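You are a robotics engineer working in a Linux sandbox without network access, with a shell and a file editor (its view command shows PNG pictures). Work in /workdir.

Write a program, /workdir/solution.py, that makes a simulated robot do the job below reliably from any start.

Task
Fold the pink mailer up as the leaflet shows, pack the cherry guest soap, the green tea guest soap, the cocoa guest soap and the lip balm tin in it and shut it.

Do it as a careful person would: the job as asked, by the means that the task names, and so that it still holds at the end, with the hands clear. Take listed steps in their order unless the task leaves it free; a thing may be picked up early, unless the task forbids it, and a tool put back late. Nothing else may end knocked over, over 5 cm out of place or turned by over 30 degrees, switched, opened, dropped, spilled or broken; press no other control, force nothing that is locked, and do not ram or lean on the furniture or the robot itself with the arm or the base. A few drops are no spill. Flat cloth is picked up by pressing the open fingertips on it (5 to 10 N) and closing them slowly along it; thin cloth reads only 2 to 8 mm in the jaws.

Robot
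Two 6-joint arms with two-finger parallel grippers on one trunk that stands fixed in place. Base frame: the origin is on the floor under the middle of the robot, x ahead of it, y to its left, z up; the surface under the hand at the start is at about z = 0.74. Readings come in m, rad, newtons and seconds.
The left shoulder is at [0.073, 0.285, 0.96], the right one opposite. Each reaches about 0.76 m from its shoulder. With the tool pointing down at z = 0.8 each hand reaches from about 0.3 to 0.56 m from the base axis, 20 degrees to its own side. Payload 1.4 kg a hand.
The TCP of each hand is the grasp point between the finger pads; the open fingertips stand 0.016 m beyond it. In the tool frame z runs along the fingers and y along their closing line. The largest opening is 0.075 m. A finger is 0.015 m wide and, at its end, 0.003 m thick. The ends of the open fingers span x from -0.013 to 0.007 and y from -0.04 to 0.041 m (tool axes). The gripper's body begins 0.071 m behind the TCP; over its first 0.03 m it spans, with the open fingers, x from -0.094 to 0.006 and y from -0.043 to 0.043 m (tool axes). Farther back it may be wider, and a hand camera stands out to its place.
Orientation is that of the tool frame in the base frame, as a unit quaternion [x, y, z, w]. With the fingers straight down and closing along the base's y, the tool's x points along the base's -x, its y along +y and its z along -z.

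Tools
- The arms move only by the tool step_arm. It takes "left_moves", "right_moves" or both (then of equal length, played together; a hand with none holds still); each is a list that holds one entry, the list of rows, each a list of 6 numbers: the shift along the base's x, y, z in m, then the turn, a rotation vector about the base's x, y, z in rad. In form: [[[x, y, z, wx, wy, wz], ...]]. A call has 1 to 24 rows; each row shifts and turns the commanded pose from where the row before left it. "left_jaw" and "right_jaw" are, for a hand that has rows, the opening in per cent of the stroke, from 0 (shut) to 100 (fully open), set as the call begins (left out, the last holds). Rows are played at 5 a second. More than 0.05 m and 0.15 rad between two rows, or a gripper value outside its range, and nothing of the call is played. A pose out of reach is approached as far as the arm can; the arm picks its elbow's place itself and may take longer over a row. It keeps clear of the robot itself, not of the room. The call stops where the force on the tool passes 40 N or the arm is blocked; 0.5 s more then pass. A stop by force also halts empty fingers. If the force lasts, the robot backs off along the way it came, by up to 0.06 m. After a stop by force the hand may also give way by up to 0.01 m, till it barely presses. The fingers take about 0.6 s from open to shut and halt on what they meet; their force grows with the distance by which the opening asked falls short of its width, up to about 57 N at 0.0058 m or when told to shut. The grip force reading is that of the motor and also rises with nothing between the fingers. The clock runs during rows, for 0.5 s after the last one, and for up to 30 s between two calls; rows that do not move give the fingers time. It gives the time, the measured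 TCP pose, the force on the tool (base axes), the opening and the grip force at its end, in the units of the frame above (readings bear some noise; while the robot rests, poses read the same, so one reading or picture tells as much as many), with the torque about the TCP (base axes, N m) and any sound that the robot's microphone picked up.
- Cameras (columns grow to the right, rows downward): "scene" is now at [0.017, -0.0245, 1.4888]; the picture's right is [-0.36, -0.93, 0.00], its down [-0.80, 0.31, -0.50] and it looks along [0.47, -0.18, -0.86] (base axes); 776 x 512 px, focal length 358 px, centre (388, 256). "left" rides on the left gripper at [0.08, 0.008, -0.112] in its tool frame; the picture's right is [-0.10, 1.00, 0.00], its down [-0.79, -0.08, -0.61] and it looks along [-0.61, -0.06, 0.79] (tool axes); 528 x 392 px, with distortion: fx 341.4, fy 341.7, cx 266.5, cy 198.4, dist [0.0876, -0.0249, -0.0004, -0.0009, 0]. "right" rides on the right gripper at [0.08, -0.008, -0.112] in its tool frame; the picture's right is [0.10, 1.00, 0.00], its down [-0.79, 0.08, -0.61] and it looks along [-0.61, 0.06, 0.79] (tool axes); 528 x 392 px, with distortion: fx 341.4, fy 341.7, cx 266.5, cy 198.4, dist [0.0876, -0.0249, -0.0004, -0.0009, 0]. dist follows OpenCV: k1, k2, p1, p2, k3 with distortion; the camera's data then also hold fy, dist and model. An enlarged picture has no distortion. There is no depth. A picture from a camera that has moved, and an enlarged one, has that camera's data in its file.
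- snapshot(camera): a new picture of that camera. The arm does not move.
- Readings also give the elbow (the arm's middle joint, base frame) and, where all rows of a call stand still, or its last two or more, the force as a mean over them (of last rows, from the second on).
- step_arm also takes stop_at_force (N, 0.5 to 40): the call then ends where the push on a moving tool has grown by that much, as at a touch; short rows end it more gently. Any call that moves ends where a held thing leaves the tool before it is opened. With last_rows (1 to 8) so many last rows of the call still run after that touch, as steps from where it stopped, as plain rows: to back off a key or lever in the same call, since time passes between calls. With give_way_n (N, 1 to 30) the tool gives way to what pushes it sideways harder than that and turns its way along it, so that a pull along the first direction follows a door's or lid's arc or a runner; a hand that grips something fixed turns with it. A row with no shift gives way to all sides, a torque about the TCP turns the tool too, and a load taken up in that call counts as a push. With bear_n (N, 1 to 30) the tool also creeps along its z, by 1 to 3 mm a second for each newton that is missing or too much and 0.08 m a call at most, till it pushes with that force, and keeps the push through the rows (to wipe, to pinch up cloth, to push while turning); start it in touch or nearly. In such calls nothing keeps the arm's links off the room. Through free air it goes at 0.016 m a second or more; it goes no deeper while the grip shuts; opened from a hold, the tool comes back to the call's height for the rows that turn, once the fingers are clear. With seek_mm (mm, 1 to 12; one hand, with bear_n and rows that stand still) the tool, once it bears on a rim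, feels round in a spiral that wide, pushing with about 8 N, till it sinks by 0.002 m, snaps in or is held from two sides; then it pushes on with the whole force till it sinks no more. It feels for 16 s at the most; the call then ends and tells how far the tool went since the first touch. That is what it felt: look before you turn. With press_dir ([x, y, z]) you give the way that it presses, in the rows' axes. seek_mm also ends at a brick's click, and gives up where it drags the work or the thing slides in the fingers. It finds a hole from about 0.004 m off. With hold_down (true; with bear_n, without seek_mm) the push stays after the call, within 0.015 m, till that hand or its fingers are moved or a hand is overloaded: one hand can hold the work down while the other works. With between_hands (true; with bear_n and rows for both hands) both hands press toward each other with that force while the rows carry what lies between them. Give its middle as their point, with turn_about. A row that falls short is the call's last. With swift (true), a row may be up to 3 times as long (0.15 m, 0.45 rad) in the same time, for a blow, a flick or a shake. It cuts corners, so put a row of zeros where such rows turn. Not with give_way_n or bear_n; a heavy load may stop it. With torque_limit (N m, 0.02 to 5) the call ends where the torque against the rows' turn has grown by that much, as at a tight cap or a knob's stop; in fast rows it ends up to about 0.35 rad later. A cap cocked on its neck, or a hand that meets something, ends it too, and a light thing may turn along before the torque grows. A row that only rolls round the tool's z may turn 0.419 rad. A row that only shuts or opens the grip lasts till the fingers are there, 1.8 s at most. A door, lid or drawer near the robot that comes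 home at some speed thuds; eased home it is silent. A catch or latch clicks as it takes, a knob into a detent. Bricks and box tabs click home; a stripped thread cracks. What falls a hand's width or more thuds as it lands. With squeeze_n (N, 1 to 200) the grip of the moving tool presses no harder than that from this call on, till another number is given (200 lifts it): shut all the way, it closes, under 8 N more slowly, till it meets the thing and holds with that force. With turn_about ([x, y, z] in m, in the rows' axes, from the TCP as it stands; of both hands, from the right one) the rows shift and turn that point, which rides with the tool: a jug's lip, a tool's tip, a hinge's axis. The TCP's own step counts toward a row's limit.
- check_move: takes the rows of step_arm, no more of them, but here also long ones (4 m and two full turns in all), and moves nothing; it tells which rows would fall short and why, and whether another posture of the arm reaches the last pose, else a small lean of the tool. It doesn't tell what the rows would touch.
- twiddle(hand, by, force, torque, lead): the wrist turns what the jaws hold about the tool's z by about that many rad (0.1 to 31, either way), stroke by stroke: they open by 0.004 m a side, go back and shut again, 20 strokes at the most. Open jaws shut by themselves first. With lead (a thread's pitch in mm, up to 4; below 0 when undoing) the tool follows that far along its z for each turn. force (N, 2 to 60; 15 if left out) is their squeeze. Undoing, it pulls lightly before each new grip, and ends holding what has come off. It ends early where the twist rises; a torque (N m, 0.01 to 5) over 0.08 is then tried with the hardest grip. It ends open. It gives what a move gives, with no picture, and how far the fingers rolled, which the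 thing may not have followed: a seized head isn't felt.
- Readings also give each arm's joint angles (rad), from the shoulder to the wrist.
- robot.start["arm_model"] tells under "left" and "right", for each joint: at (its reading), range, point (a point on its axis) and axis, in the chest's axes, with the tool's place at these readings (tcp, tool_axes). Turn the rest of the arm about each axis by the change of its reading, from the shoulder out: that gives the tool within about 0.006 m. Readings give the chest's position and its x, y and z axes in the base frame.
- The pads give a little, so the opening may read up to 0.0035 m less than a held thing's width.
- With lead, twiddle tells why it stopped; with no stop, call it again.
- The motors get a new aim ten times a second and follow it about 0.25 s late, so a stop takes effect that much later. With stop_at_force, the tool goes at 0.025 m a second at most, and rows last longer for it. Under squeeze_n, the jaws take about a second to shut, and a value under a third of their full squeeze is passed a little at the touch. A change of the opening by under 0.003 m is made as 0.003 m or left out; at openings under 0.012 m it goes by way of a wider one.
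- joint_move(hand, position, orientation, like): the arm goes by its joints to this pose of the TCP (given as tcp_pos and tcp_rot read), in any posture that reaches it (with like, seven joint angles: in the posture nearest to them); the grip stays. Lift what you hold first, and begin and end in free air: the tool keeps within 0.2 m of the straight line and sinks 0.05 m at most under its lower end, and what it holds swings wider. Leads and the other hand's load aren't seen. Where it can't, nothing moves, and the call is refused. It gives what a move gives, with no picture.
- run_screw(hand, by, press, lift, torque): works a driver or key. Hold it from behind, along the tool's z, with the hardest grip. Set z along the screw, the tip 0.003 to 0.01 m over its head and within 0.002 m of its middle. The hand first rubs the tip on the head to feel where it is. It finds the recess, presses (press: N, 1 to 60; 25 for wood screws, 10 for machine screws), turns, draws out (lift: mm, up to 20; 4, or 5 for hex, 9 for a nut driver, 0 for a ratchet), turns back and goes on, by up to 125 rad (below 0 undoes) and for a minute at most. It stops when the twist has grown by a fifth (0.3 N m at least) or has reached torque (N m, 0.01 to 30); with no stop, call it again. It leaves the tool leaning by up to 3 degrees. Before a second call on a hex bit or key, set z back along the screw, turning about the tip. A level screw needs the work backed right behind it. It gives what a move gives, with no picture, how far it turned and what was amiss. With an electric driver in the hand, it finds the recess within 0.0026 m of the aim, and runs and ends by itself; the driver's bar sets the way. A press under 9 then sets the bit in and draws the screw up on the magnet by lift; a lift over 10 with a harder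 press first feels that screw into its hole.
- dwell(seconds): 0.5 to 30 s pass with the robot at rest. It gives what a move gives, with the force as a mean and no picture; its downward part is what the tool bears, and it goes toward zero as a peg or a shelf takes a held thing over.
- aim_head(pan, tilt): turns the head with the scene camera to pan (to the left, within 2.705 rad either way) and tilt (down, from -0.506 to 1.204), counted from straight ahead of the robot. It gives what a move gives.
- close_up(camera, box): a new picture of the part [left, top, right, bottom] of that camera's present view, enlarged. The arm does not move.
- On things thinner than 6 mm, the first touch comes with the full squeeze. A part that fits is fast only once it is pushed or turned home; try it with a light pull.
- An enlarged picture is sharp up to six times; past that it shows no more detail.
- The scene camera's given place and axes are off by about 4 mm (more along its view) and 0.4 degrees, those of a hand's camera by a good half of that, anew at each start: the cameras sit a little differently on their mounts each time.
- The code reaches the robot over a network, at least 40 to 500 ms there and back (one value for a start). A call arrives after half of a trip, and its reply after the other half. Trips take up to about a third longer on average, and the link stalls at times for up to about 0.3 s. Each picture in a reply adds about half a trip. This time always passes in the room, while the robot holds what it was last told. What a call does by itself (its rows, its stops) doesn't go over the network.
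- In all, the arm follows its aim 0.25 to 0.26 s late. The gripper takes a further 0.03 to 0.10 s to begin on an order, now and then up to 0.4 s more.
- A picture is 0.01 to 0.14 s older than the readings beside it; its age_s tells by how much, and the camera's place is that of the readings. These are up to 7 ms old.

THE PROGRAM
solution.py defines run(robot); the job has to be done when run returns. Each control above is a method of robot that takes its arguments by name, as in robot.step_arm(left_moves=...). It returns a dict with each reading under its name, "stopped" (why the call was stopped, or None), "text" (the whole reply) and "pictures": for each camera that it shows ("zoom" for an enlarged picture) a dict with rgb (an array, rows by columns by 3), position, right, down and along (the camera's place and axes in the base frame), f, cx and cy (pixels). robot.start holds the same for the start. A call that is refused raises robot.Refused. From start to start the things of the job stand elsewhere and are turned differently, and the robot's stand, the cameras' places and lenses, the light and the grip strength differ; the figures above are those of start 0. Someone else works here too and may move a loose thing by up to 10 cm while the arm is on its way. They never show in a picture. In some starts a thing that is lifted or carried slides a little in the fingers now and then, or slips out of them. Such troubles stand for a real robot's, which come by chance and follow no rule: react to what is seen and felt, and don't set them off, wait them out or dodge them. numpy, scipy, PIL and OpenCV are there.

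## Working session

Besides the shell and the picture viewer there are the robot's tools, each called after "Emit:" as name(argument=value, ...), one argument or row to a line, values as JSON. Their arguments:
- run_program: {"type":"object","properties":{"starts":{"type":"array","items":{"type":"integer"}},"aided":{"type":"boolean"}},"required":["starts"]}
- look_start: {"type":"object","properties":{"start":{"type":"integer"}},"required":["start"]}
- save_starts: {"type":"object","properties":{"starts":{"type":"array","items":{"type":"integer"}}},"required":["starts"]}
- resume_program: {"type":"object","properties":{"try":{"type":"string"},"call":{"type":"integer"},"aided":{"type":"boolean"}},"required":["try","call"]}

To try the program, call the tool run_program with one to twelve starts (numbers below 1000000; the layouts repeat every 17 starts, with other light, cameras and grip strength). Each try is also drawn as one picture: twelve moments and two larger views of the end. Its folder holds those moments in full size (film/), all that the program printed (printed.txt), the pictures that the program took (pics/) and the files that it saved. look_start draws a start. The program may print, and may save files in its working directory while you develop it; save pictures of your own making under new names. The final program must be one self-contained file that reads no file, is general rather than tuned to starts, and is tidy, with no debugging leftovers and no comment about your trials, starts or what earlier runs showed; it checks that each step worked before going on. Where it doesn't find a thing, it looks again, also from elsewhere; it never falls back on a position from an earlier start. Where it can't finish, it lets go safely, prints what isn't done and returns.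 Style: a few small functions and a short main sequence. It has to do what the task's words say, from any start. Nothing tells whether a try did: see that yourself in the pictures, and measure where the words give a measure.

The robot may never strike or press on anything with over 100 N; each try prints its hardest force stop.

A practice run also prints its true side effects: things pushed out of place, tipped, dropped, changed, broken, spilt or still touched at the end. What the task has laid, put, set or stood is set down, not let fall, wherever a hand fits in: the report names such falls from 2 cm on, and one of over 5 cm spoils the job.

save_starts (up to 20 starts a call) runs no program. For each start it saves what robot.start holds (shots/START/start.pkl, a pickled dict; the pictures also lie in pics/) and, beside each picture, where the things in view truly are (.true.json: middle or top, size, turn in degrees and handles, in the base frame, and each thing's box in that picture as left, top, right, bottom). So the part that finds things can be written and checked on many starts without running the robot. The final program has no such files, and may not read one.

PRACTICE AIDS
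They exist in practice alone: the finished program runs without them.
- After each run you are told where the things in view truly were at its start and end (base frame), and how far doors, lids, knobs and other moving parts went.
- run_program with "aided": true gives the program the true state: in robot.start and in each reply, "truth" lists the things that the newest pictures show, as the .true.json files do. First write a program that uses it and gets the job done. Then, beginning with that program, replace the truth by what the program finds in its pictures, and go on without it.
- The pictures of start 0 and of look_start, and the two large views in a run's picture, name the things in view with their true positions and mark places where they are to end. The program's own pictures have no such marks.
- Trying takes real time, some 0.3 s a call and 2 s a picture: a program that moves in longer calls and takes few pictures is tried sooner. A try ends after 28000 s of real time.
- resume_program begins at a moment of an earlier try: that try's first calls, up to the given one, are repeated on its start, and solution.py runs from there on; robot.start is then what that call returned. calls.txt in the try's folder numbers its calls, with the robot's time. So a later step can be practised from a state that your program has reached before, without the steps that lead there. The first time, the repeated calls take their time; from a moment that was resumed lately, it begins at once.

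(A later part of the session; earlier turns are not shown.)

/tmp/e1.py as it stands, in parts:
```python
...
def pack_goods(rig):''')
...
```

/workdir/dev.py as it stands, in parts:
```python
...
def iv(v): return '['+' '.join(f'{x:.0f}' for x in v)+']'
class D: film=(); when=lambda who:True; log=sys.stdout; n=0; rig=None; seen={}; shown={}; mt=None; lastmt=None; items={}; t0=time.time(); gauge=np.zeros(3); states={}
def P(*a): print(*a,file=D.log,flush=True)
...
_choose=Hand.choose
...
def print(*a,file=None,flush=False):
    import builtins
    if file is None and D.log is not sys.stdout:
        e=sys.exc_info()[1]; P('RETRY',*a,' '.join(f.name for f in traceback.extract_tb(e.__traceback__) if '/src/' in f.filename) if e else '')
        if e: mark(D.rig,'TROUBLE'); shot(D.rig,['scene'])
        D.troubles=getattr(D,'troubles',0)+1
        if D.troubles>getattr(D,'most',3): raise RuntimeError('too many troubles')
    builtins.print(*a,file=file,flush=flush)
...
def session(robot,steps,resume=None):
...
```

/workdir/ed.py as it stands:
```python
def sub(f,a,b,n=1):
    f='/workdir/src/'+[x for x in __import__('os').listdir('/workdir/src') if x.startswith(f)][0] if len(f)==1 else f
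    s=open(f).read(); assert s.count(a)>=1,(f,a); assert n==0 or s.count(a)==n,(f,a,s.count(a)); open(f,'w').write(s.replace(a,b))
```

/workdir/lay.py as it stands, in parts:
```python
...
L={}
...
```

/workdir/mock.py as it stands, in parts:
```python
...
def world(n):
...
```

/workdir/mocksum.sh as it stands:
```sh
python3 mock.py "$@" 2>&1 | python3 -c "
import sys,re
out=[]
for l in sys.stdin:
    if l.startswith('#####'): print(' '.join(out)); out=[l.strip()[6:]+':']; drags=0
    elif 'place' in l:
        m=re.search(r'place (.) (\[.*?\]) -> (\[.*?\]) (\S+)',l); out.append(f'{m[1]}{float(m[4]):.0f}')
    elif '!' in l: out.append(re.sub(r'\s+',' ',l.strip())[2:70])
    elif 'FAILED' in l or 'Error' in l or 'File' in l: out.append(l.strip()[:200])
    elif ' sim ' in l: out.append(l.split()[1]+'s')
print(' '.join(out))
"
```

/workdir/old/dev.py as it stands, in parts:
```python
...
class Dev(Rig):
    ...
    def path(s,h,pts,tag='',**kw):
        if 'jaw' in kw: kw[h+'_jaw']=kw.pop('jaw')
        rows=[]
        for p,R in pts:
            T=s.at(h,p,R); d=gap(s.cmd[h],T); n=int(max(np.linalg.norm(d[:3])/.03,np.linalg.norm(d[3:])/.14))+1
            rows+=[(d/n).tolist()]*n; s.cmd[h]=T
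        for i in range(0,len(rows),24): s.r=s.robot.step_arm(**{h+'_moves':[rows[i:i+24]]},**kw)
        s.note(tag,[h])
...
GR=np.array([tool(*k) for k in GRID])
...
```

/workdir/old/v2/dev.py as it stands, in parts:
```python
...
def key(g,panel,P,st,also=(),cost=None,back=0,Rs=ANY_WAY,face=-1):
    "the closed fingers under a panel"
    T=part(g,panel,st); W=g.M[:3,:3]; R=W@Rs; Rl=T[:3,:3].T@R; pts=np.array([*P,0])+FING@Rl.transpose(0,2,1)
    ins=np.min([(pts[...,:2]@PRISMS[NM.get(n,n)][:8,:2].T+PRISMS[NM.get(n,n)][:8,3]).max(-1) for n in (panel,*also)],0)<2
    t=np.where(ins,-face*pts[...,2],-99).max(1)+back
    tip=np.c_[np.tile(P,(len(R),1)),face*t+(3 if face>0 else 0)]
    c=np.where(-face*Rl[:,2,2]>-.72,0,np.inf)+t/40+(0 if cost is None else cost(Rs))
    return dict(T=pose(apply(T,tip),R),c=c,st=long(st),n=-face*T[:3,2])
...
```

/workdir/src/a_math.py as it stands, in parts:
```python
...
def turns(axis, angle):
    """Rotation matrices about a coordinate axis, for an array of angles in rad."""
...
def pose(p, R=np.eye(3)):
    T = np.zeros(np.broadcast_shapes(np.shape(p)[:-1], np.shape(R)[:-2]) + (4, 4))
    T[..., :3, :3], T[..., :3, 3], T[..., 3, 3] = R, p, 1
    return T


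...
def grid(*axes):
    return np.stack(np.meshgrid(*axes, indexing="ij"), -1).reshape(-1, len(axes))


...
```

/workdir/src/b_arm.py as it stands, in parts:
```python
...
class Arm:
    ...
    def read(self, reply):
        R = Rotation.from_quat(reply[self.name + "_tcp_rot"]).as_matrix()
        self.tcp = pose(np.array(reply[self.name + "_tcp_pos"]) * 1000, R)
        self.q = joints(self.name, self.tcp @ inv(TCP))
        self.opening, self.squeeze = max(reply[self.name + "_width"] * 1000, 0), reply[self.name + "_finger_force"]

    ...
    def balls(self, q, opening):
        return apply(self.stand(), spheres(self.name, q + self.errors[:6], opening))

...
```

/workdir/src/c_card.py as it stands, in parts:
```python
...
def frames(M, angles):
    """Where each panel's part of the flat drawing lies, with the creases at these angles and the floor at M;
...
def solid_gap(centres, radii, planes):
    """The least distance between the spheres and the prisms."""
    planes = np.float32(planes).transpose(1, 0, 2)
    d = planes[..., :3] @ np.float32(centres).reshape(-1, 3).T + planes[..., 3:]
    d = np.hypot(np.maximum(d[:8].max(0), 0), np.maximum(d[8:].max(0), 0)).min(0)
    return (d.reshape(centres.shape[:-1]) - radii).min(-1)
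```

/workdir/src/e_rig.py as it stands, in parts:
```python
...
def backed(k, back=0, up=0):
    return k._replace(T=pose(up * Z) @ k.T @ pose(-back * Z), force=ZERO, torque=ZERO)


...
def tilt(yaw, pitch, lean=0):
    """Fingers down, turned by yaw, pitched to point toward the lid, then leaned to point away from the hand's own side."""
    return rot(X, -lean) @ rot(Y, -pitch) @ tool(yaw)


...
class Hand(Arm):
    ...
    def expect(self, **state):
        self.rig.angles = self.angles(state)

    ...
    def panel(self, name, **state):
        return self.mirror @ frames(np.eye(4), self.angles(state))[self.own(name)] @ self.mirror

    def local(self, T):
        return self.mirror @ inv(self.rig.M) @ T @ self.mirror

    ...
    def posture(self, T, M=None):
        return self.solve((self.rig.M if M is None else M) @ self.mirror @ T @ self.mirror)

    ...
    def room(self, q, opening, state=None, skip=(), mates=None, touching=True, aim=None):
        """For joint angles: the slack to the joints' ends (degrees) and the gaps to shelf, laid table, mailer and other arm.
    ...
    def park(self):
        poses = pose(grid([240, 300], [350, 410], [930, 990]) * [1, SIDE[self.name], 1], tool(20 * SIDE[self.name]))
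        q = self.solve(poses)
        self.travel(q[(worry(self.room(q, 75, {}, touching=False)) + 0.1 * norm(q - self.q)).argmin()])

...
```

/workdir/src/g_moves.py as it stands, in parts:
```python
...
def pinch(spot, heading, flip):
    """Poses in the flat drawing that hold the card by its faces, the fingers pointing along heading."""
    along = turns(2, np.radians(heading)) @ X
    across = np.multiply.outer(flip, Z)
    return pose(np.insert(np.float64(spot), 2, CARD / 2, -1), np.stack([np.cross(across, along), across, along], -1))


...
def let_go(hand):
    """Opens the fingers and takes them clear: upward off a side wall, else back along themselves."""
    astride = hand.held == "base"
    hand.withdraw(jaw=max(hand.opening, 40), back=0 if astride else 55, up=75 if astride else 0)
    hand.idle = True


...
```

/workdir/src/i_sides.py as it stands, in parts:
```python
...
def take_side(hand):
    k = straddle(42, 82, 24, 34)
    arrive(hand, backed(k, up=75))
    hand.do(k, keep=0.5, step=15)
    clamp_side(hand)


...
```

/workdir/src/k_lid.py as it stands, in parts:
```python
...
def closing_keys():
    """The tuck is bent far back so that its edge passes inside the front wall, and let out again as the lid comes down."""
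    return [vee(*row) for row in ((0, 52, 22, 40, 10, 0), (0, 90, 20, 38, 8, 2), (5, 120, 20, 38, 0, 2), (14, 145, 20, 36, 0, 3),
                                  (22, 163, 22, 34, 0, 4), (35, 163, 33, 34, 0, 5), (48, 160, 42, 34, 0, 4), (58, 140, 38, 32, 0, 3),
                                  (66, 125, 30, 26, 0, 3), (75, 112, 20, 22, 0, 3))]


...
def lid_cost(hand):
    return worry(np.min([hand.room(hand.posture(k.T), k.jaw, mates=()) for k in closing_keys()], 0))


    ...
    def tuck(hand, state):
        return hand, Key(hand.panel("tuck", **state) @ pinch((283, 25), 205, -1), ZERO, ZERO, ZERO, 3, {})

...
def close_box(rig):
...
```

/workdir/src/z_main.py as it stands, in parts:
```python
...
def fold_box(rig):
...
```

```bash
cd /workdir; python3 - <<'EOF'
import sys; sys.path.insert(0,'/workdir')
from lay import L
for n in range(17):
    print(n,' '.join(f"{k[:3]}({v['centre'][0]*1e3:.0f},{v['centre'][1]*1e3:.0f},{v['yaw']:.0f})" for k,v in L[n].items() if k in('cherry guest soap','green tea guest soap','cocoa guest soap','lip balm tin')))
EOF
python3 mock.py 8 2>&1 | grep -A40 'place l' | tail -42 | cut -c1-170; python3 mock.py 0 | grep -B1 -A22 'l \[.*27[0-9]\.' | cut -c1-170
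```

```text
0 che(390,135,-88) gre(489,139,-88) coc(352,-506,-110) lip(446,-540,-110)
1 che(430,373,-103) gre(527,349,-103) coc(421,-300,-90) lip(521,-300,-90)
2 che(330,339,-121) gre(415,287,-121) coc(363,-349,130) lip(287,-413,130)
3 che(451,137,-116) gre(541,94,-116) coc(371,-500,-90) lip(471,-500,-90)
4 che(425,294,129) gre(348,230,129) coc(361,-372,97) lip(262,-385,97)
5 che(338,173,7) gre(326,273,7) coc(441,-498,71) lip(346,-466,71)
6 che(435,124,-90) gre(535,124,-90) coc(421,-500,-90) lip(521,-500,-90)
7 che(339,345,-121) gre(425,295,-121) coc(401,-391,77) lip(303,-369,77)
8 che(292,235,-107) gre(388,206,-107) coc(401,-453,67) lip(309,-414,67)
9 che(445,204,-92) gre(545,201,-92) coc(438,-454,-63) lip(528,-410,-63)
10 che(455,191,-63) gre(544,237,-63) coc(421,-450,-90) lip(521,-450,-90)
11 che(328,274,-89) gre(428,276,-89) coc(321,-350,-90) lip(421,-350,-90)
12 che(286,295,-73) gre(381,325,-73) coc(426,-349,67) lip(334,-310,67)
13 che(438,176,101) gre(340,156,101) coc(433,-527,73) lip(338,-497,73)
14 che(509,232,64) gre(419,276,64) coc(371,-400,-90) lip(471,-400,-90)
15 che(390,283,-99) gre(488,267,-99) coc(371,-400,-90) lip(471,-400,-90)
16 che(439,205,-110) gre(533,172,-110) coc(421,-450,-90) lip(521,-450,-90)
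   place r [422 -90 -19] -> [422 -76 -37] 0.8 [14 167 49 99] [28 90 39 99] rim 49
   sweep r 70>-100 70>-120 60>-120 70>-120 50>-140 50>-140 50>-140 40>-160 50>-140 60>-120 [16 204 14 4 98]
   place r [422 -76 -37] -> [392 -120 5] 3.1 [14 87 11 99] [48 115 37 99] rim 23
   sweep r 20>-60 20>-60 20>-60 30>-60 30>-60 30>-80 40>-80 40>-80 40>-80 40>-80 40>-80 40>-100 [37 92 33 13 56]
   sweep r 40>-80 50>-80 50>-80 50>-80 50>-80 50>-80 50>-80 50>-80 50>-80 50>-80 40>-80 40>-80 [27 163 25 9 42]
   sweep l 40>-80 40>-80 40>-100 50>-100 [22 245 16 7 99]
   place l [392 -120 5] -> [392 -120 5] 1.8 [38 62 26 99] [23 85 11 99] rim 23
   sweep l 40>-80 40>-80 40>-80 40>-80 40>-80 40>-80 40>-80 40>-80 50>-100 50>-100 50>-100 50>-100 [32 74 21 9 82]
   sweep l 60>-100 60>-100 50>-100 50>-100 50>-100 50>-100 40>-80 40>-80 40>-80 40>-80 40>-60 40>-60 [18 131 15 10 53]
   place r [392 -120 5] -> [392 -120 5] 0.6 [14 80 26 99] [46 84 20 99] rim 23
   place l [392 -120 5] -> [347 -30 5] 3.4 [9 46 37 99] [26 50 20 99] rim 75
   place r [392 -120 5] -> [407 -16 -1] 5.9 [5 56 20 99] [16 108 37 99] rim 65
   choose l pack/pack_keys 41.8 35>-22 [5 -20 14 4 99]
   choose r pack/pack_keys 5661.3 15>22 [-280 -49 -196 -20 99]
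   choose l pick/pack_keys 41.8 35>-22 [5 -20 14 4 99]
   ! tight left pick/travel [5 -18 59 99 99]
   choose l pick/pack_keys 41.4 35>-22 [5 -20 14 4 99]
   ! tight left pack/pick [5 -20 34 99 99]
   ! tight left pack/pick [6 -20 14 99 99]
   ! tight left pack/pick [6 -20 14 99 99]
   ! tight left pack/pick [9 -20 33 99 99]
   ! tight left pack_goods/pack [55 1 54 99 2]
   choose l pack/pack_keys 3.1 40>-22 [19 26 12 14 99]
   choose r pack/pack_keys 3584.3 40>22 [-231 -49 -118 -8 99]
   choose l pick/pack_keys 3.1 40>-22 [19 26 12 14 99]
   choose l pick/pack_keys 2.3 40>-22 [19 26 12 14 99]
   ! tight left pack_goods/pack [51 -11 53 99 99]
   choose l pack/pack_keys 30009.5 40>-28 [-802 -38 -178 -8 99]
   choose r pack/pack_keys 4.0 40>28 [26 41 12 9 99]
   choose r pick/pack_keys 4.0 40>28 [26 41 12 9 99]
   choose r pick/pack_keys 3.5 40>28 [26 41 12 9 99]
   ! tight right pack_goods/pack [42 -7 49 99 99]
   choose l pack/pack_keys 1201.3 40>-68 [-132 -27 1 -6 99]
   choose r pack/pack_keys 2.3 15>28 [36 18 19 11 99]
   choose r pick/pack_keys 2.3 15>28 [36 18 19 11 99]
   choose r pick/pack_keys 2.0 15>28 [36 18 19 11 99]
   choose l hold_tuck/take 51.4 50>-85 [49 229 179 41 -31]
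   sweep r 50>-80 50>-80 50>-80 50>-80 50>-80 50>-80 50>-80 50>-80 50>-80 50>-80 50>-80 50>-80 [33 180 101 10 92]
   choose r hold_tuck/take 41.2 12>-59 [2 47 153 62 -16]
   ! tight right arrive/travel [2 264 232 99 99]
   sweep l 60>-80 60>-80 60>-80 60>-80 60>-80 60>-80 60>-80 60>-80 60>-80 60>-80 60>-60 60>-60 [27 110 73 11 85]
   sim 565 cpu 15.5
   place r [386 -190 0] -> [401 -176 -6] 0.9 [18 69 26 99] [53 113 20 99] rim 45
   place l [401 -176 -6] -> [401 -56 -12] 278.6 [-67 62 37 99] [28 84 20 99] rim 35
   place r [401 -176 -6] -> [416 -56 18] 11.1 [0 67 20 99] [19 116 37 99] rim 35
   choose l pack/pack_keys 4.7 40>-16 [32 20 12 9 99]
   choose r pack/pack_keys 4.7 40>16 [38 20 12 9 99]
   choose l pick/pack_keys 4.7 40>-16 [32 20 12 9 99]
   choose l pick/pack_keys 4.2 40>-16 [32 20 12 9 99]
   choose l pack/pack_keys 40.0 40>-16 [42 112 12 -10 99]
   choose r pack/pack_keys 67.9 40>16 [-2 112 12 -10 99]
   choose l pick/pack_keys 40.0 40>-16 [42 112 12 -10 99]
   choose l pick/pack_keys 39.4 40>-16 [42 112 12 -10 99]
   choose l pack/pack_keys 55506.2 40>-38 [-1111 -37 -213 -8 99]
   choose r pack/pack_keys 14.6 35>38 [30 2 14 4 99]
   choose r pick/pack_keys 14.6 35>38 [30 2 14 4 99]
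   ! tight right pick/travel [30 2 59 99 99]
   choose r pick/pack_keys 14.1 35>38 [30 2 14 4 99]
   choose l pack/pack_keys 47957.1 40>-78 [-1028 0 -211 -6 99]
   choose r pack/pack_keys 3.2 20>-2 [40 85 18 6 99]
   choose r pick/pack_keys 3.2 20>-2 [40 85 18 6 99]
   choose r pick/pack_keys 2.8 20>-2 [40 85 18 6 99]
   choose l hold_tuck/take 21.0 50>-85 [58 237 198 41 -11]
   sweep r 50>-60 50>-60 50>-60 50>-60 50>-60 50>-60 50>-60 50>-60 50>-60 50>-60 50>-60 50>-60 [35 232 111 11 91]
   choose r hold_tuck/take 28.3 40>-83 [-0 132 147 2 41]
   ! tight right arrive/travel [0 271 246 99 67]
```

```bash
cd /workdir; cat > t.py <<'EOF'
exec(open('/workdir/mock.py').read().split("if __name__")[0])
rig=world(14); rig.ground.distances[:]=200
h=rig.hands['right']
rig.angles=dict(front=88,back=88)
for g in rig.hands.values(): g.expect(outer=90,top=88,inner=92,front_ear=90,back_ear=90,wing=84)
G=grid([283],[-25,0,25,45],range(140,241,10),[1,-1]); GR=pinch(G[:,:2],*G[:,2:].T)
for yaw in (-24,-12,0,12,24):
  print('yaw',yaw)
  for x in (350,380,410,440):
    row=[]
    for y in (-150,-100,-50,0,50):
        rig.M=pose([x,y,740],rot(Z,yaw))
        ks=[Key(h.panel('tuck',**s)@GR,ZERO,ZERO,ZERO,3,s) for s in TUCK_FOLD]
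        _,i,c=_choose(h,ks,0,mates=(),skip=['tuck','lid'])
        row.append(f'{c:5.1f}({G[i,1]:3d},{G[i,2]},{G[i,3]:2d}) V{lid_cost(h):5.1f}')
    print(x,' | '.join(row))
EOF
python3 t.py
```

```text
yaw -24
350   0.2(-25,190,-1) V  0.1 |   0.2( 25,190,-1) V  0.1 |   0.2(-25,200,-1) V  0.2 |   0.2(-25,200,-1) V  3.6 |   0.1(-25,210,-1) V278.4
380   0.2(-25,190,-1) V  0.1 |   0.2(  0,190,-1) V  0.1 |   0.1(-25,200,-1) V  0.3 |   0.1(-25,200,-1) V  9.0 |   0.1(-25,210,-1) V975.4
410   0.5(  0,190,-1) V  0.1 |   0.2( 25,190,-1) V  0.1 |   0.1(-25,200,-1) V  1.7 |   0.1( 25,200,-1) V208.4 |   0.1(  0,210,-1) V2509.9
440   1.0(-25,200,-1) V  0.1 |   0.2(-25,200,-1) V  0.2 |   0.1(  0,200,-1) V 14.6 |   0.1( 45,200,-1) V1025.2 |   0.1(-25,220,-1) V5045.6
yaw -12
350   1.4(  0,180,-1) V  0.0 |   0.5(-25,190,-1) V  0.1 |   0.2(  0,190,-1) V  0.1 |   0.2(-25,200,-1) V  0.3 |   0.2(  0,200,-1) V 56.6
380   2.0(  0,180,-1) V  0.0 |   0.5(-25,190,-1) V  0.1 |   0.3( 25,190,-1) V  0.1 |   0.2(-25,200,-1) V  1.5 |   0.2(-25,210,-1) V443.6
410   2.3(-25,190,-1) V  0.1 |   1.3(  0,190,-1) V  0.1 |   0.2(-25,200,-1) V  0.2 |   0.2(-25,210,-1) V 18.5 |   0.1(  0,210,-1) V1389.6
440   3.0(  0,190,-1) V  0.1 |   0.9(-25,200,-1) V  0.1 |   0.7(-25,210,-1) V  1.0 |   0.2(  0,210,-1) V449.5 |   0.2(-25,220,-1) V3531.0
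yaw 0
350   3.4(  0,170,-1) V  0.0 |   2.5(  0,180,-1) V  0.0 |   1.0(-25,190,-1) V  0.1 |   0.6(-25,200,-1) V  0.1 |   0.3(  0,200,-1) V  3.2
380   4.7(-25,180,-1) V  0.0 |   4.0(-25,190,-1) V  0.0 |   2.1(  0,190,-1) V  0.1 |   1.2(  0,200,-1) V  0.2 |   0.7(  0,210,-1) V117.6
410   4.2( 45,240, 1) V  0.0 |   5.7(  0,190,-1) V  0.1 |   1.7(-25,200,-1) V  0.1 |   0.9(-25,210,-1) V  1.0 |   0.2(-25,220,-1) V646.2
440   1.9( 45,230, 1) V  0.0 |   3.0( 45,230, 1) V  0.1 |   2.4(-25,210,-1) V  0.1 |   1.1(-25,220,-1) V115.0 |   0.2(-25,230,-1) V1862.0
yaw 12
350   2.2( 45,230, 1) V  0.1 |   4.4( 45,240, 1) V  0.0 |   5.9(-25,190,-1) V  0.0 |   3.3(-25,200,-1) V  0.1 |   1.7(-25,210,-1) V  0.2
380   3.8( 45,220, 1) V  0.1 |   2.8( 45,230, 1) V  0.0 |   4.0( 45,230, 1) V  0.0 |   3.8( 45,230, 1) V  0.1 |   2.0(-25,220,-1) V  6.8
410   3.3( 25,220, 1) V  0.0 |   2.3( 45,230, 1) V  0.0 |   1.5( 45,230, 1) V  0.1 |   1.5( 45,230, 1) V  0.1 |   1.0(-25,240,-1) V219.0
440   4.0(  0,210, 1) V  0.0 |   2.6(  0,240,-1) V  0.0 |   1.3( 45,220, 1) V  0.1 |   0.6( 45,220, 1) V  6.7 |   0.2(  0,240,-1) V931.6
yaw 24
350   4.2( 45,210, 1) V  0.2 |   2.8( 45,220, 1) V  0.1 |   2.3( 45,230, 1) V  0.0 |   1.6( 45,230, 1) V  0.1 |   1.3( 45,230, 1) V  0.1
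380   4.6(  0,150,-1) V  0.1 |   4.7( 45,210, 1) V  0.0 |   2.8( 25,220, 1) V  0.0 |   1.8( 45,220, 1) V  0.1 |   1.2(-25,240,-1) V  0.2
410   7.0(-25,210, 1) V  0.1 |   6.8(-25,210, 1) V  0.0 |   4.9(-25,230,-1) V  0.0 |   1.9(-25,240,-1) V  0.1 |  35.9(-25,240, 1) V 18.8
440   4.0( 45,150,-1) V  0.0 |  30.4(-25,200, 1) V  0.0 | 186.7(-25,220, 1) V  0.1 | 464.0(-25,230, 1) V  0.2 | 823.6(-25,240, 1) V404.9
```

```bash
cd /workdir; cat > /tmp/e2.py <<'EOF'
import sys; sys.path.insert(0,'/workdir')
from ed import sub
sub('j','''SLOTS = {"cherry soap": (24, 52), "green tea soap": (24, 0), "cocoa soap": (24, -52), TIN: (-31, 0)}''','''SLOTS = {"cherry soap": (29, 40), "green tea soap": (-23, 40), "cocoa soap": (29, -40), TIN: (-23, -40)}''')
sub('j','''    The jaws close across a soap, and in the box along the row of soaps."""''','''    The jaws close across a soap, and in the box from front to back."""''')
sub('j','''    yaw, pitch, flip, lean = np.radians(grid(range(0, 360, 20 if name == TIN else 180), range(0, 41, 5), (0, 180), (-8, -4, 0, 4, 8)).T)
    grip = pose(5 * Z, turns(1, -pitch) @ turns(2, flip) @ DOWN)
''','''    yaw, pitch, way, lean = np.radians(grid(range(0, 360, 20 if name == TIN else 180), range(-20, 41, 5), (-90, 90), range(-12, 7, 6)).T)
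    grip = pose(5 * Z, turns(1, -pitch) @ DOWN)
''')
sub('j','''pose([*SLOTS[name], CARD], turns(0, lean)) @ grip), ZERO, ZERO, ZERO, 50, {})
    cost = 6 * abs(lean) + pitch +''','''pose([*SLOTS[name], CARD], turns(1, lean) @ turns(2, way)) @ grip), ZERO, ZERO, ZERO, 50, {})
    cost = 4 * abs(lean) + abs(pitch - 0.1) +''')
sub('j','''    hand.do(backed(laid, 100), keep=0.7)''','''    hand.do(backed(laid, 35), backed(laid, 35, 70), keep=0.7)''')
sub('k','''TUCK_GRIPS = grid([283], [0, 25], range(170, 231, 10), [1, -1])''','''TUCK_GRIPS = grid([283], [-25, 0, 25], range(170, 241, 10), [1, -1])''')
sub('k','''    def tuck(hand, state):
        return hand, Key(hand.panel("tuck", **state) @ pinch((283, 25), 205, -1), ZERO, ZERO, ZERO, 3, {})

    return [(hand, key((24, 20, 8), tilt(0, 30))) for hand in (closer, closer.mate)] + [(closer, k) for k in closing_keys()[::4]] + \\
           [tuck(closer, TUCK_FOLD[0]), tuck(closer, TUCK_FOLD[-1]), tuck(closer.mate, TUCK_FOLD[0])]
''','''    tucks = [Key(closer.panel("tuck", **state) @ pinch((283, 0), 195, -1), ZERO, ZERO, ZERO, 3, {}) for state in TUCK_FOLD[::3]]
    return [(hand, key((29, 40, z), tilt(-90, 12, 10))) for hand in (closer, closer.mate) for z in (8, 100)] + \\
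           [(closer, k) for k in tucks + closing_keys()[::4]]
''')
sub('k','''            if hand.held:
                let_go(hand)
            hold_tuck''','''            if hand.held:
                let_go(hand)
            hand.park()
            hold_tuck''')
EOF
python3 /tmp/e2.py;  bash mocksum.sh 0 1 2 3 5 6 8 > /tmp/m1.txt & cd /workdir; bash mocksum.sh 9 10 11 12 13 14 15 > /tmp/m2.txt; wait; cat /tmp/m1.txt /tmp/m2.txt; python3 mock.py 8 | tail -32 | cut -c1-150
```

```text
0: l2 r20 l1 r22 r2 r5 l2 r1 l769 r1 FAILED the left hand does not reach there <module> close_box hold_tuck take arrive travel go play rows require 428s
1: l2 r0 l1 l3 tight left stand_walls/prop_walls [43 129 21 99 10] r2 l0 l1 r1 503s
2: l2 r4 l2 r7 l1 r19 r1 r5 tight right stand_walls/prop_walls [34 95 21 99 10] l2 r0 l1 r1 524s
3: l2 r23 l2 r19 l2 r22 l1 r22 r2 r3 l2 r1 l5 r1 556s
5: l2 r8 l2 r12 l2 r24 l0 r42 r1 r3 tight right stand_walls/prop_walls [15 65 21 99 10] tight left prop_walls/stand_lid [24 244 -7 99 99] l2 r0 l7 r1 558s
6: l2 r26 l2 r24 l2 r24 l0 r24 r3 r6 l2 r1 l973 r1 560s
8: l2 r3 l2 r3 l2 r3 l1 r3 l0 r7 r1 r3 l2 r1 l2 r1 562s

9: l2 r2 l2 r2 l2 r2 l0 r3 r1 r3 l2 r0 l2 r1 559s
10: l0 r9 tight left hold_front/break_back_crease [29 193 141 99 6] tight right hold_front/break_back_crease [16 277 29 99 6] tight right break_back_crease/withdraw [13 276 29 99 -2] tight right park/travel [17 273 137 99 7] r1 r3 l2 r0 l22 r1 tight left arrive/travel [3 161 147 99 99] tight left arrive/travel [0 275 177 99 99] 507s
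11: l0 r2 r1 r3 tight right stand_walls/prop_walls [38 120 21 99 10] l2 r0 l1 r1 499s
12: l2 r3 l2 r5 l1 r8 r1 r3 tight right stand_walls/prop_walls [41 125 21 99 10] l2 r0 l1 r1 524s
13: l2 r13 l2 r9 l0 r14 r1 r3 l2 r1 l324 r1 tight left arrive/travel [0 161 49 99 99] tight left arrive/travel [0 249 59 99 99] tight left hold_tuck/take [2 254 81 99 99] 544s
14: l1 r2 l1 r2 l0 r2 r1 r3 tight right stand_walls/prop_walls [29 104 21 99 10] l2 r0 l2 r1 545s
15: l2 r2 l2 r2 l0 l3 tight left stand_walls/prop_walls [51 130 21 99 10] r2 l0 l1 r1 507s
   sweep r 70>-100 70>-120 60>-120 70>-120 50>-140 50>-140 50>-140 40>-160 50>-140 60>-120 [16 204 14 4 98]
   place r [422 -76 -37] -> [392 -120 5] 3.1 [14 87 11 99] [48 115 37 99] rim 23
   sweep r 20>-60 20>-60 20>-60 30>-60 30>-60 30>-80 40>-80 40>-80 40>-80 40>-80 40>-80 40>-100 [37 92 33 13 56]
   sweep r 40>-80 50>-80 50>-80 50>-80 50>-80 50>-80 50>-80 50>-80 50>-80 50>-80 40>-80 40>-80 [27 163 25 9 42]
   sweep l 40>-80 40>-80 40>-100 50>-100 [22 245 16 7 99]
   place l [392 -120 5] -> [392 -120 5] 1.8 [38 62 26 99] [23 85 11 99] rim 23
   sweep l 40>-80 40>-80 40>-80 40>-80 40>-80 40>-80 40>-80 40>-80 50>-100 50>-100 50>-100 50>-100 [32 74 21 9 82]
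   sweep l 60>-100 60>-100 50>-100 50>-100 50>-100 50>-100 40>-80 40>-80 40>-80 40>-80 40>-60 40>-60 [18 131 15 10 53]
   place r [392 -120 5] -> [392 -120 5] 0.6 [14 80 26 99] [46 84 20 99] rim 23
   place l [392 -120 5] -> [332 -30 5] 1.9 [12 49 39 99] [24 43 20 99] rim 77
   place r [392 -120 5] -> [407 -76 -19] 1.1 [15 64 20 99] [33 202 39 99] rim 115
   choose l pack/pack_keys 46.8 5>-178 [11 52 17 -12 99]
   choose r pack/pack_keys 5586.8 15>-2 [-280 -49 -196 6 99]
   choose l pick/pack_keys 46.8 5>-178 [11 52 17 -12 99]
   choose l pick/pack_keys 46.6 5>-178 [11 52 17 -12 99]
   choose l pack/pack_keys 18.4 5>-178 [8 142 17 -2 99]
   choose r pack/pack_keys 5113.1 40>-2 [-264 -49 -191 72 99]
   choose l pick/pack_keys 18.4 5>-178 [8 142 17 -2 99]
   choose l pick/pack_keys 17.9 5>-178 [8 142 17 -2 99]
   choose l pack/pack_keys 53247.4 40>-4 [-1092 -53 -171 39 99]
   choose r pack/pack_keys 6.6 0>0 [30 144 20 3 99]
   choose r pick/pack_keys 6.6 0>0 [30 144 20 3 99]
   choose r pick/pack_keys 6.5 0>0 [30 144 20 3 99]
   choose l pack/pack_keys 13113.5 40>-44 [-496 -37 -201 43 99]
   choose r pack/pack_keys 10.3 5>-56 [37 60 20 0 99]
   choose r pick/pack_keys 10.3 5>-56 [37 60 20 0 99]
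   choose r pick/pack_keys 10.0 5>-56 [37 60 20 0 99]
   choose l hold_tuck/take 3.2 50>-85 [7 275 102 11 99]
   sweep r 50>-100 50>-100 50>-100 50>-100 50>-100 50>-100 50>-100 50>-100 50>-100 50>-100 40>-80 40>-60 [25 164 91 10 45]
   choose r hold_tuck/take 0.8 21>-74 [11 60 153 62 99]
   sweep l 80>-60 80>-60 80>-60 80>-60 80>-60 80>-60 80>-60 80>-60 80>-60 80>-60 80>-60 80>-60 [20 198 33 13 72]
   sim 562 cpu 14.5
```

```bash
cd /workdir; cat > /tmp/e3.py <<'EOF'
import sys; sys.path.insert(0,'/workdir')
from ed import sub
sub('k','''    tucks = [Key(closer.panel("tuck", **state) @ pinch((283, 0), 195, -1), ZERO, ZERO, ZERO, 3, {}) for state in TUCK_FOLD[::3]]
    return [(hand, key((29, 40, z), tilt(-90, 12, 10))) for hand in (closer, closer.mate) for z in (8, 100)] + \\
           [(closer, k) for k in tucks + closing_keys()[::4]]
''','''    def at_tuck(hand, state, v, heading):
        return hand, Key(hand.panel("tuck", **state) @ pinch((283, v), heading, -1), ZERO, ZERO, ZERO, 3, {})

    return [(hand, key((29, 40, z), tilt(-90, 12, 3))) for hand in (closer, closer.mate) for z in (8, 100)] + \\
           [at_tuck(closer, state, 0, 195) for state in TUCK_FOLD[::3]] + [at_tuck(closer.mate, TUCK_FOLD[0], 25, 225)] + \\
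           [(closer, k) for k in closing_keys()[::4]]
''')
sub('g','np.arange(-120, 121, 15), np.arange(-42, 43, 6)','np.arange(-150, 151, 15), np.arange(-42, 43, 6)')
EOF
python3 /tmp/e3.py; cat > t.py <<'EOF'
exec(open('/workdir/mock.py').read().split("if __name__")[0])
import io
for n in map(int,sys.argv[1:]):
    rig=world(n); D.log=io.StringIO()
    rig.M=pose([rig.M[0,3]*.3+280,rig.M[1,3],740])
    rig.angles=dict(front=88,back=88)
    for g in rig.hands.values(): g.expect(outer=90,top=88,inner=92,front_ear=90,back_ear=90); g.locked=True; g.park()
    try:
        take_side(rig.hands['right']); fold_box(rig); pack_goods(rig); close_box(rig)
    except Trouble as e: P('FAILED',e)
    o=[]
    for l in D.log.getvalue().split('\n'):
        if 'place' in l: o.append(re.sub(r'.*place (.) .*-> (\[.*?\]) (\S+).*',r'\1\2\3',l))
        elif 'pick/pack' in l or 'take' in l and 'choose' in l: o.append(re.sub(r'.*choose (.) \S+ (\S+) (\S+) (.*)',r'\1\2',l))
        elif 'sweep' in l: o.append(l[l.index('['):])
        elif '!' in l or 'FAIL' in l: o.append(l.strip())
    sys.stdout.write(f'{n}: '+' '.join(o)+'\n')
EOF
python3 t.py 0 1 2 3 4 5 6 7 8 > /tmp/m1.txt & cd /workdir; python3 t.py 9 10 11 12 13 14 15 16 > /tmp/m2.txt; wait; cat /tmp/m1.txt /tmp/m2.txt
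```

```text
0: l[388 -63 0]1175.6 r[403 -63 -12]1.8 r5.4 r4.8 l10.3 l10.0 r11.0 r10.8 r10.3 r10.0 l0.0 [18 184 102 10 74] r1.9 [28 165 73 13 78]
1: l[388 32 12]0.9 r[373 -13 -6]1.2 l4.8 l4.5 l10.5 l10.1 r39.5 r39.3 r10.3 r10.1 r0.0 [25 174 75 10 45] l0.8 [28 232 83 11 47]
2: l[356 0 6]0.9 r[372 -15 -6]0.8 l25.6 l25.2 l10.3 l10.0 r8.3 r8.0 r10.3 r9.9 r0.0 [27 122 70 13 65] l2.5 [26 145 67 13 57]
3: l[350 -108 0]1612.2 r[395 -93 -12]4.0 l29.2 l29.0 l11.2 l10.8 r16.2 r16.0 r10.4 r10.0 l0.0 [25 178 102 10 92] r2.5 [31 157 72 13 65]
4: l[359 -5 6]1.1 r[389 -35 -12]0.9 l39.0 l38.7 l10.7 l10.0 r5.1 r4.9 r10.4 r10.1 l0.0 [25 173 78 10 45] r0.7 [28 232 35 11 47]
5: l[338 -17 6]1.4 r[368 -62 -18]1.2 r4.7 r3.8 l10.7 l10.2 r2.7 r2.5 r5.5 r5.3 l0.0 [23 135 98 10 45] r0.2 [28 148 45 10 47]
6: l[390 -52 0]791.8 r[405 -52 -6]2.3 r21.1 r20.5 l11.0 l10.7 r20.3 r20.1 r10.7 r10.3 l0.0 [24 206 102 10 59] r3.3 [31 151 74 13 78]
7: l[355 -6 6]0.9 r[370 -36 -12]0.8 l34.9 l34.6 l10.3 l10.0 r3.6 r3.4 r8.9 r8.7 l0.0 [25 158 84 10 45] r0.6 [26 135 45 13 65]
8: l[345 -8 6]1.1 r[375 -38 -12]0.9 l35.8 l35.5 l10.4 l10.0 r4.2 r4.0 r10.1 r9.9 l0.0 [25 162 98 10 45] r0.8 [26 140 50 13 65]
9: l[350 -2 6]1.2 r[395 -47 -12]0.9 l37.8 l37.7 l10.9 l10.3 r7.6 r7.2 r10.3 r10.1 l0.0 [15 175 102 10 59] r1.1 [27 158 72 13 78]
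10: l[376 5 6]1.9 r[391 -40 -12]1.1 l38.5 l38.3 l11.0 l10.3 r6.0 r5.8 r10.4 r10.1 l0.0 [26 175 98 10 45] r0.8 [27 233 59 11 47]
11: l[354 -12 6]1.0 r[384 -42 -12]0.9 l36.6 l36.3 l10.5 l10.0 r5.6 r5.4 r10.2 r9.9 l0.0 [26 169 72 10 45] r1.1 [26 229 65 11 47]
12: l[378 39 12]0.8 r[363 -6 -6]0.9 l4.8 l4.6 l10.4 l9.9 r35.8 r35.6 r10.3 r10.0 r0.0 [26 164 72 10 45] l0.9 [26 142 98 13 65]
13: l[332 -70 0]24.1 r[377 -70 -18]1.4 l44.1 l43.9 r8.7 r8.1 r2.9 r2.5 r7.7 r7.4 l0.1 [24 143 98 10 45] r0.2 [34 187 75 14 63]
14: l[344 -19 0]1.6 r[389 -49 -12]1.1 l36.3 l36.0 l10.4 l10.0 r7.0 r6.7 r10.2 r10.0 l0.0 [15 170 88 10 59] r1.4 [27 152 72 13 78]
15: l[354 -4 6]1.3 r[399 -49 -12]1.0 l38.2 l38.0 l10.5 l10.0 r8.1 r7.9 r10.2 r10.0 l0.0 [15 178 88 10 59] r1.1 [27 161 77 13 78]
16: l[383 -18 6]11.9 r[398 -48 -12]1.3 l38.2 l37.9 l10.7 l10.3 r7.8 r7.6 r10.4 r10.1 l0.0 [15 177 102 10 59] r1.1 [27 160 72 13 78]
```

```bash
cd /workdir; cat > t.py <<'EOF'
exec(open('/workdir/mock.py').read().split("if __name__")[0])
rig=world(14); rig.ground.distances[:]=200
h=rig.hands['left']
rig.angles=dict(front=88,back=88)
for g in rig.hands.values(): g.expect(outer=90,top=88,inner=92,front_ear=90,back_ear=90)
rig.M=pose([389,-40,740],rot(Z,-12))
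parts=frames(rig.M,rig.angles)
for slot,leans in (((29,40),(0,6,12,18)),((25,40),(12,18)),((-23,40),(0,-6,-12))):
  for lean in leans:
    for side in (0,15):
        T=key((*slot,8),tilt(-90,lean,side)).T; q=h.posture(T); b=h.balls(q,50)
        g={n:np.array([solid_gap(b[i:i+1],RADII[i:i+1],[PRISMS[n]@inv(P_)]) for i in range(len(b))])+99*AT_TIP for n,P_ in parts.items()}
        n=min(g,key=lambda n:g[n].min()); print(slot,lean,side,n,f'{g[n].min():.0f}',BALLS[g[n].argmin()],iv(np.degrees(q)),iv(h.room(q,50,{})))
EOF
python3 t.py
```

```text
(29, 40) 0 0 tuck -14 [  3. -71.   0.  51.  30.   0.] [44 64 56 60 0 -58] [27 197 41 -14 44]
(29, 40) 0 15 tuck -14 [  3. -71.   0.  51.  30.   0.] [40 55 73 45 -13 -62] [43 202 40 -14 89]
(29, 40) 6 0 tuck -30 [  3. -73.   0.  78.  30.   0.] [46 58 68 49 3 -56] [39 189 38 -30 45]
(29, 40) 6 15 tuck -30 [  3. -73.   0.  78.  30.   0.] [41 50 83 34 -10 -59] [54 194 37 -30 90]
(29, 40) 12 0 tuck -11 [  3. -73.   0.  78.  30.   0.] [47 54 78 39 7 -56] [49 182 34 -11 48]
(29, 40) 12 15 tuck -13 [  3. -73.   0.  78.  30.   0.] [42 46 92 24 -7 -57] [61 186 34 -13 95]
(29, 40) 18 0 tuck 9 [  3. -73.   0.  78.  30.   0.] [48 50 87 29 11 -55] [58 173 30 9 53]
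(29, 40) 18 15 tuck 8 [  3. -73.   0.  78.  30.   0.] [43 43 99 15 -3 -56] [62 178 30 8 98]
(25, 40) 12 0 tuck -7 [  3. -73.   0.  78.  30.   0.] [47 53 79 38 7 -55] [50 178 34 -7 49]
(25, 40) 12 15 tuck -8 [  3. -73.   0.  78.  30.   0.] [42 46 93 24 -7 -57] [61 182 34 -8 95]
(25, 40) 18 0 tuck 13 [  3. -73.   0.  78.  30.   0.] [49 49 88 28 11 -55] [59 169 30 13 53]
(25, 40) 18 15 tuck 13 [  3. -73.   0.  78.  30.   0.] [44 43 100 14 -3 -55] [62 175 30 13 99]
(-23, 40) 0 0 front 0 [  6.  -4.  -6. -60.  11.  -1.] [48 53 77 49 0 -54] [39 146 41 0 49]
(-23, 40) 0 15 tuck -0 [  3. -73.   0.  78.  30.   0.] [43 45 91 36 -13 -58] [52 151 40 -0 95]
(-23, 40) -6 0 lid -17 [  3. -73.   0.  78.  30.   0.] [47 58 68 59 -3 -56] [29 154 38 -17 50]
(-23, 40) -6 15 tuck -20 [  3. -73.   0.  78.  30.   0.] [42 50 82 45 -16 -61] [43 159 37 -20 92]
(-23, 40) -12 0 lid -27 [  3. -73.   0.  78.  30.   0.] [45 65 56 70 -7 -57] [18 163 34 -27 50]
(-23, 40) -12 15 tuck -24 [  3. -71.   0.  51.  30.   0.] [40 56 72 56 -19 -64] [32 168 34 -24 92]
```

```bash
cd /workdir; cat > /tmp/e4.py <<'EOF'
import sys; sys.path.insert(0,'/workdir')
from ed import sub
sub('j','''SLOTS = {"cherry soap": (29, 40), "green tea soap": (-23, 40), "cocoa soap": (29, -40), TIN: (-23, -40)}''','''SLOTS = {"cherry soap": (29, 50), "green tea soap": (-20, 8), "cocoa soap": (29, -50), TIN: (-22, -57)}''')
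sub('j','(-90, 90), range(-12, 7, 6)).T)','(-90, 90), range(0, 25, 6)).T)')
sub('j','''    laid = Key(hand.local(rig.M @ pose([*SLOTS[name], CARD], turns(1, lean) @ turns(2, way)) @ grip), ZERO, ZERO, ZERO, 50, {})
    cost = 4 * abs(lean) +''','''    slot = pose([*SLOTS[name], CARD] + np.outer(18 * np.sin(lean), Z), turns(1, -lean) @ turns(2, way))
    laid = Key(hand.local(rig.M @ slot @ grip), ZERO, ZERO, ZERO, 42, {})
    cost = 4 * lean +''')
sub('k','key((29, 40, z), tilt(-90, 12, 3))','key((29, 50, z), tilt(-90, 20, 0))')
EOF
python3 /tmp/e4.py; cat > tend.py <<'EOF'
exec(open('/workdir/mock.py').read().split("if __name__")[0])
import io
for n in map(int,sys.argv[1:]):
    rig=world(n); D.log=io.StringIO()
    rig.M=pose([rig.M[0,3]*.3+280,rig.M[1,3],740])
    rig.angles=dict(front=88,back=88)
    for g in rig.hands.values(): g.expect(outer=90,top=88,inner=92,front_ear=90,back_ear=90); g.locked=True; g.park()
    try:
        take_side(rig.hands['right']); fold_box(rig); pack_goods(rig); close_box(rig)
    except Trouble as e: P('FAILED',e)
    o=[]
    for l in D.log.getvalue().split('\n'):
        if 'place' in l: o.append(re.sub(r'.*place (.) .*-> (\[.*?\]) (\S+).*',r'\1\2\3',l))
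        elif 'pick/pack' in l or 'take' in l and 'choose' in l:
            t=re.sub(r'.*choose (.) \S+ (\S+) (\S+) (.*)',r'\1\2\4',l); o=o[:-1] if 'pick' in l and o[-1][0]=='p' else o; o.append(('p' if 'pick' in l and o[-1][0]!='q' and D.log.getvalue()[:D.log.getvalue().index(l)].count('pick/pack')%2==0 else '')+(t if float(t[1:t.index('[')])>8 else t[:t.index('[')]))
        elif 'sweep' in l: o.append(l[l.index('['):])
        elif '!' in l or 'FAIL' in l: o.append(l.strip())
    sys.stdout.write(f'{n}: '+' '.join(o)+'\n')
EOF
python3 tend.py 0 1 2 3 4 5 6 7 8 > /tmp/m1.txt & cd /workdir; python3 tend.py 9 10 11 12 13 14 15 16 > /tmp/m2.txt; wait; cat /tmp/m1.txt /tmp/m2.txt
```

```text
0: l[388 -63 0]1175.6 r[403 -63 -12]1.8 l1.6 l8.1[17 162 20 1 99] r1.5 r3.4 l0.0 [18 184 102 10 74] r1.9 [28 165 73 13 78]
1: l[388 32 12]0.9 r[373 -13 -6]1.2 l1.5 l1.8 r1.6 r8.8[22 152 17 1 99] r0.0 [25 174 75 10 45] l0.8 [28 232 83 11 47]
2: l[356 0 6]0.9 r[372 -15 -6]0.8 l1.5 l2.0 r1.5 r3.3 r0.0 [27 122 70 13 65] l2.5 [26 145 67 13 57]
3: l[350 -108 0]1612.2 r[395 -93 -12]4.0 l1.6 l7.1 r1.5 r3.4 l0.0 [25 178 102 10 92] r2.5 [31 157 72 13 65]
4: l[359 -5 6]1.1 r[389 -35 -12]0.9 l1.6 r4.1 r1.5 r3.4 l0.0 [25 173 78 10 45] r0.7 [28 232 35 11 47]
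5: l[338 -17 6]1.4 r[368 -62 -18]1.2 l1.8 l9.0[12 108 17 1 99] r1.6 r3.3 l0.0 [23 135 98 10 45] r0.2 [28 148 45 10 47]
6: l[390 -52 0]791.8 r[405 -52 -6]2.3 r11.9[10 86 16 1 99] l5.5 r1.5 r3.6 l0.0 [24 206 102 10 59] r3.3 [31 151 74 13 78]
7: l[355 -6 6]0.9 r[370 -36 -12]0.8 l1.6 l4.3 r1.5 r3.3 l0.0 [25 158 84 10 45] r0.6 [26 135 45 13 65]
8: l[345 -8 6]1.1 r[375 -38 -12]0.9 l1.8 l4.7 r1.5 r3.3 l0.0 [25 162 98 10 45] r0.8 [26 140 50 13 65]
9: l[350 -2 6]1.2 r[395 -47 -12]0.9 l1.6 l10.4[19 155 20 0 99] r1.5 r3.5 l0.0 [15 175 102 10 59] r1.1 [27 158 72 13 78]
10: l[376 5 6]1.9 r[391 -40 -12]1.1 l1.6 l10.4[56 147 16 1 99] r1.5 r3.5 l0.0 [26 175 98 10 45] r0.8 [27 233 59 11 47]
11: l[354 -12 6]1.0 r[384 -42 -12]0.9 l1.6 l5.6 r1.6 r3.3 l0.0 [26 169 72 10 45] r1.1 [26 229 65 11 47]
12: l[378 39 12]0.8 r[363 -6 -6]0.9 l1.7 l1.7 r1.6 r6.9 r0.0 [26 164 72 10 45] l0.9 [26 142 98 13 65]
13: l[332 -70 0]24.1 r[377 -70 -18]1.4 l1.8 r3.2 r1.6 r3.3 l0.1 [24 143 98 10 45] r0.2 [34 187 75 14 63]
14: l[344 -19 0]1.6 r[389 -49 -12]1.1 l1.7 l6.5 r1.5 r3.3 l0.0 [15 170 88 10 59] r1.4 [27 152 72 13 78]
15: l[354 -4 6]1.3 r[399 -49 -12]1.0 l1.6 l7.6 r1.5 r3.3 l0.0 [15 178 88 10 59] r1.1 [27 161 77 13 78]
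16: l[383 -18 6]11.9 r[398 -48 -12]1.3 l1.6 l10.4[55 154 16 1 99] r1.5 r3.5 l0.0 [15 177 102 10 59] r1.1 [27 160 72 13 78]
```

```bash
cd /workdir; cat > solution.py <<'EOF'
exec(open('/workdir/dev.py').read())
def run(robot): session(robot, whole)
EOF
bash mocksum.sh 0 13 > /tmp/m1.txt & cd /workdir; bash mocksum.sh 10 6 > /tmp/m2.txt; wait; cat /tmp/m1.txt /tmp/m2.txt
```

```text
0: l2 r20 l1 r22 r2 r5 l2 r1 l386 r2 527s
13: l2 r13 l2 r9 l0 r14 r1 r3 l2 r1 l324 r2 547s

10: l0 r9 tight left hold_front/break_back_crease [29 193 141 99 6] tight right hold_front/break_back_crease [16 277 29 99 6] tight right break_back_crease/withdraw [13 276 29 99 -2] tight right park/travel [17 273 137 99 7] r1 r3 l2 r0 l22 r1 512s
6: l2 r26 l2 r24 l2 r24 l0 r24 r3 r6 l2 r1 l973 r2 559s
```

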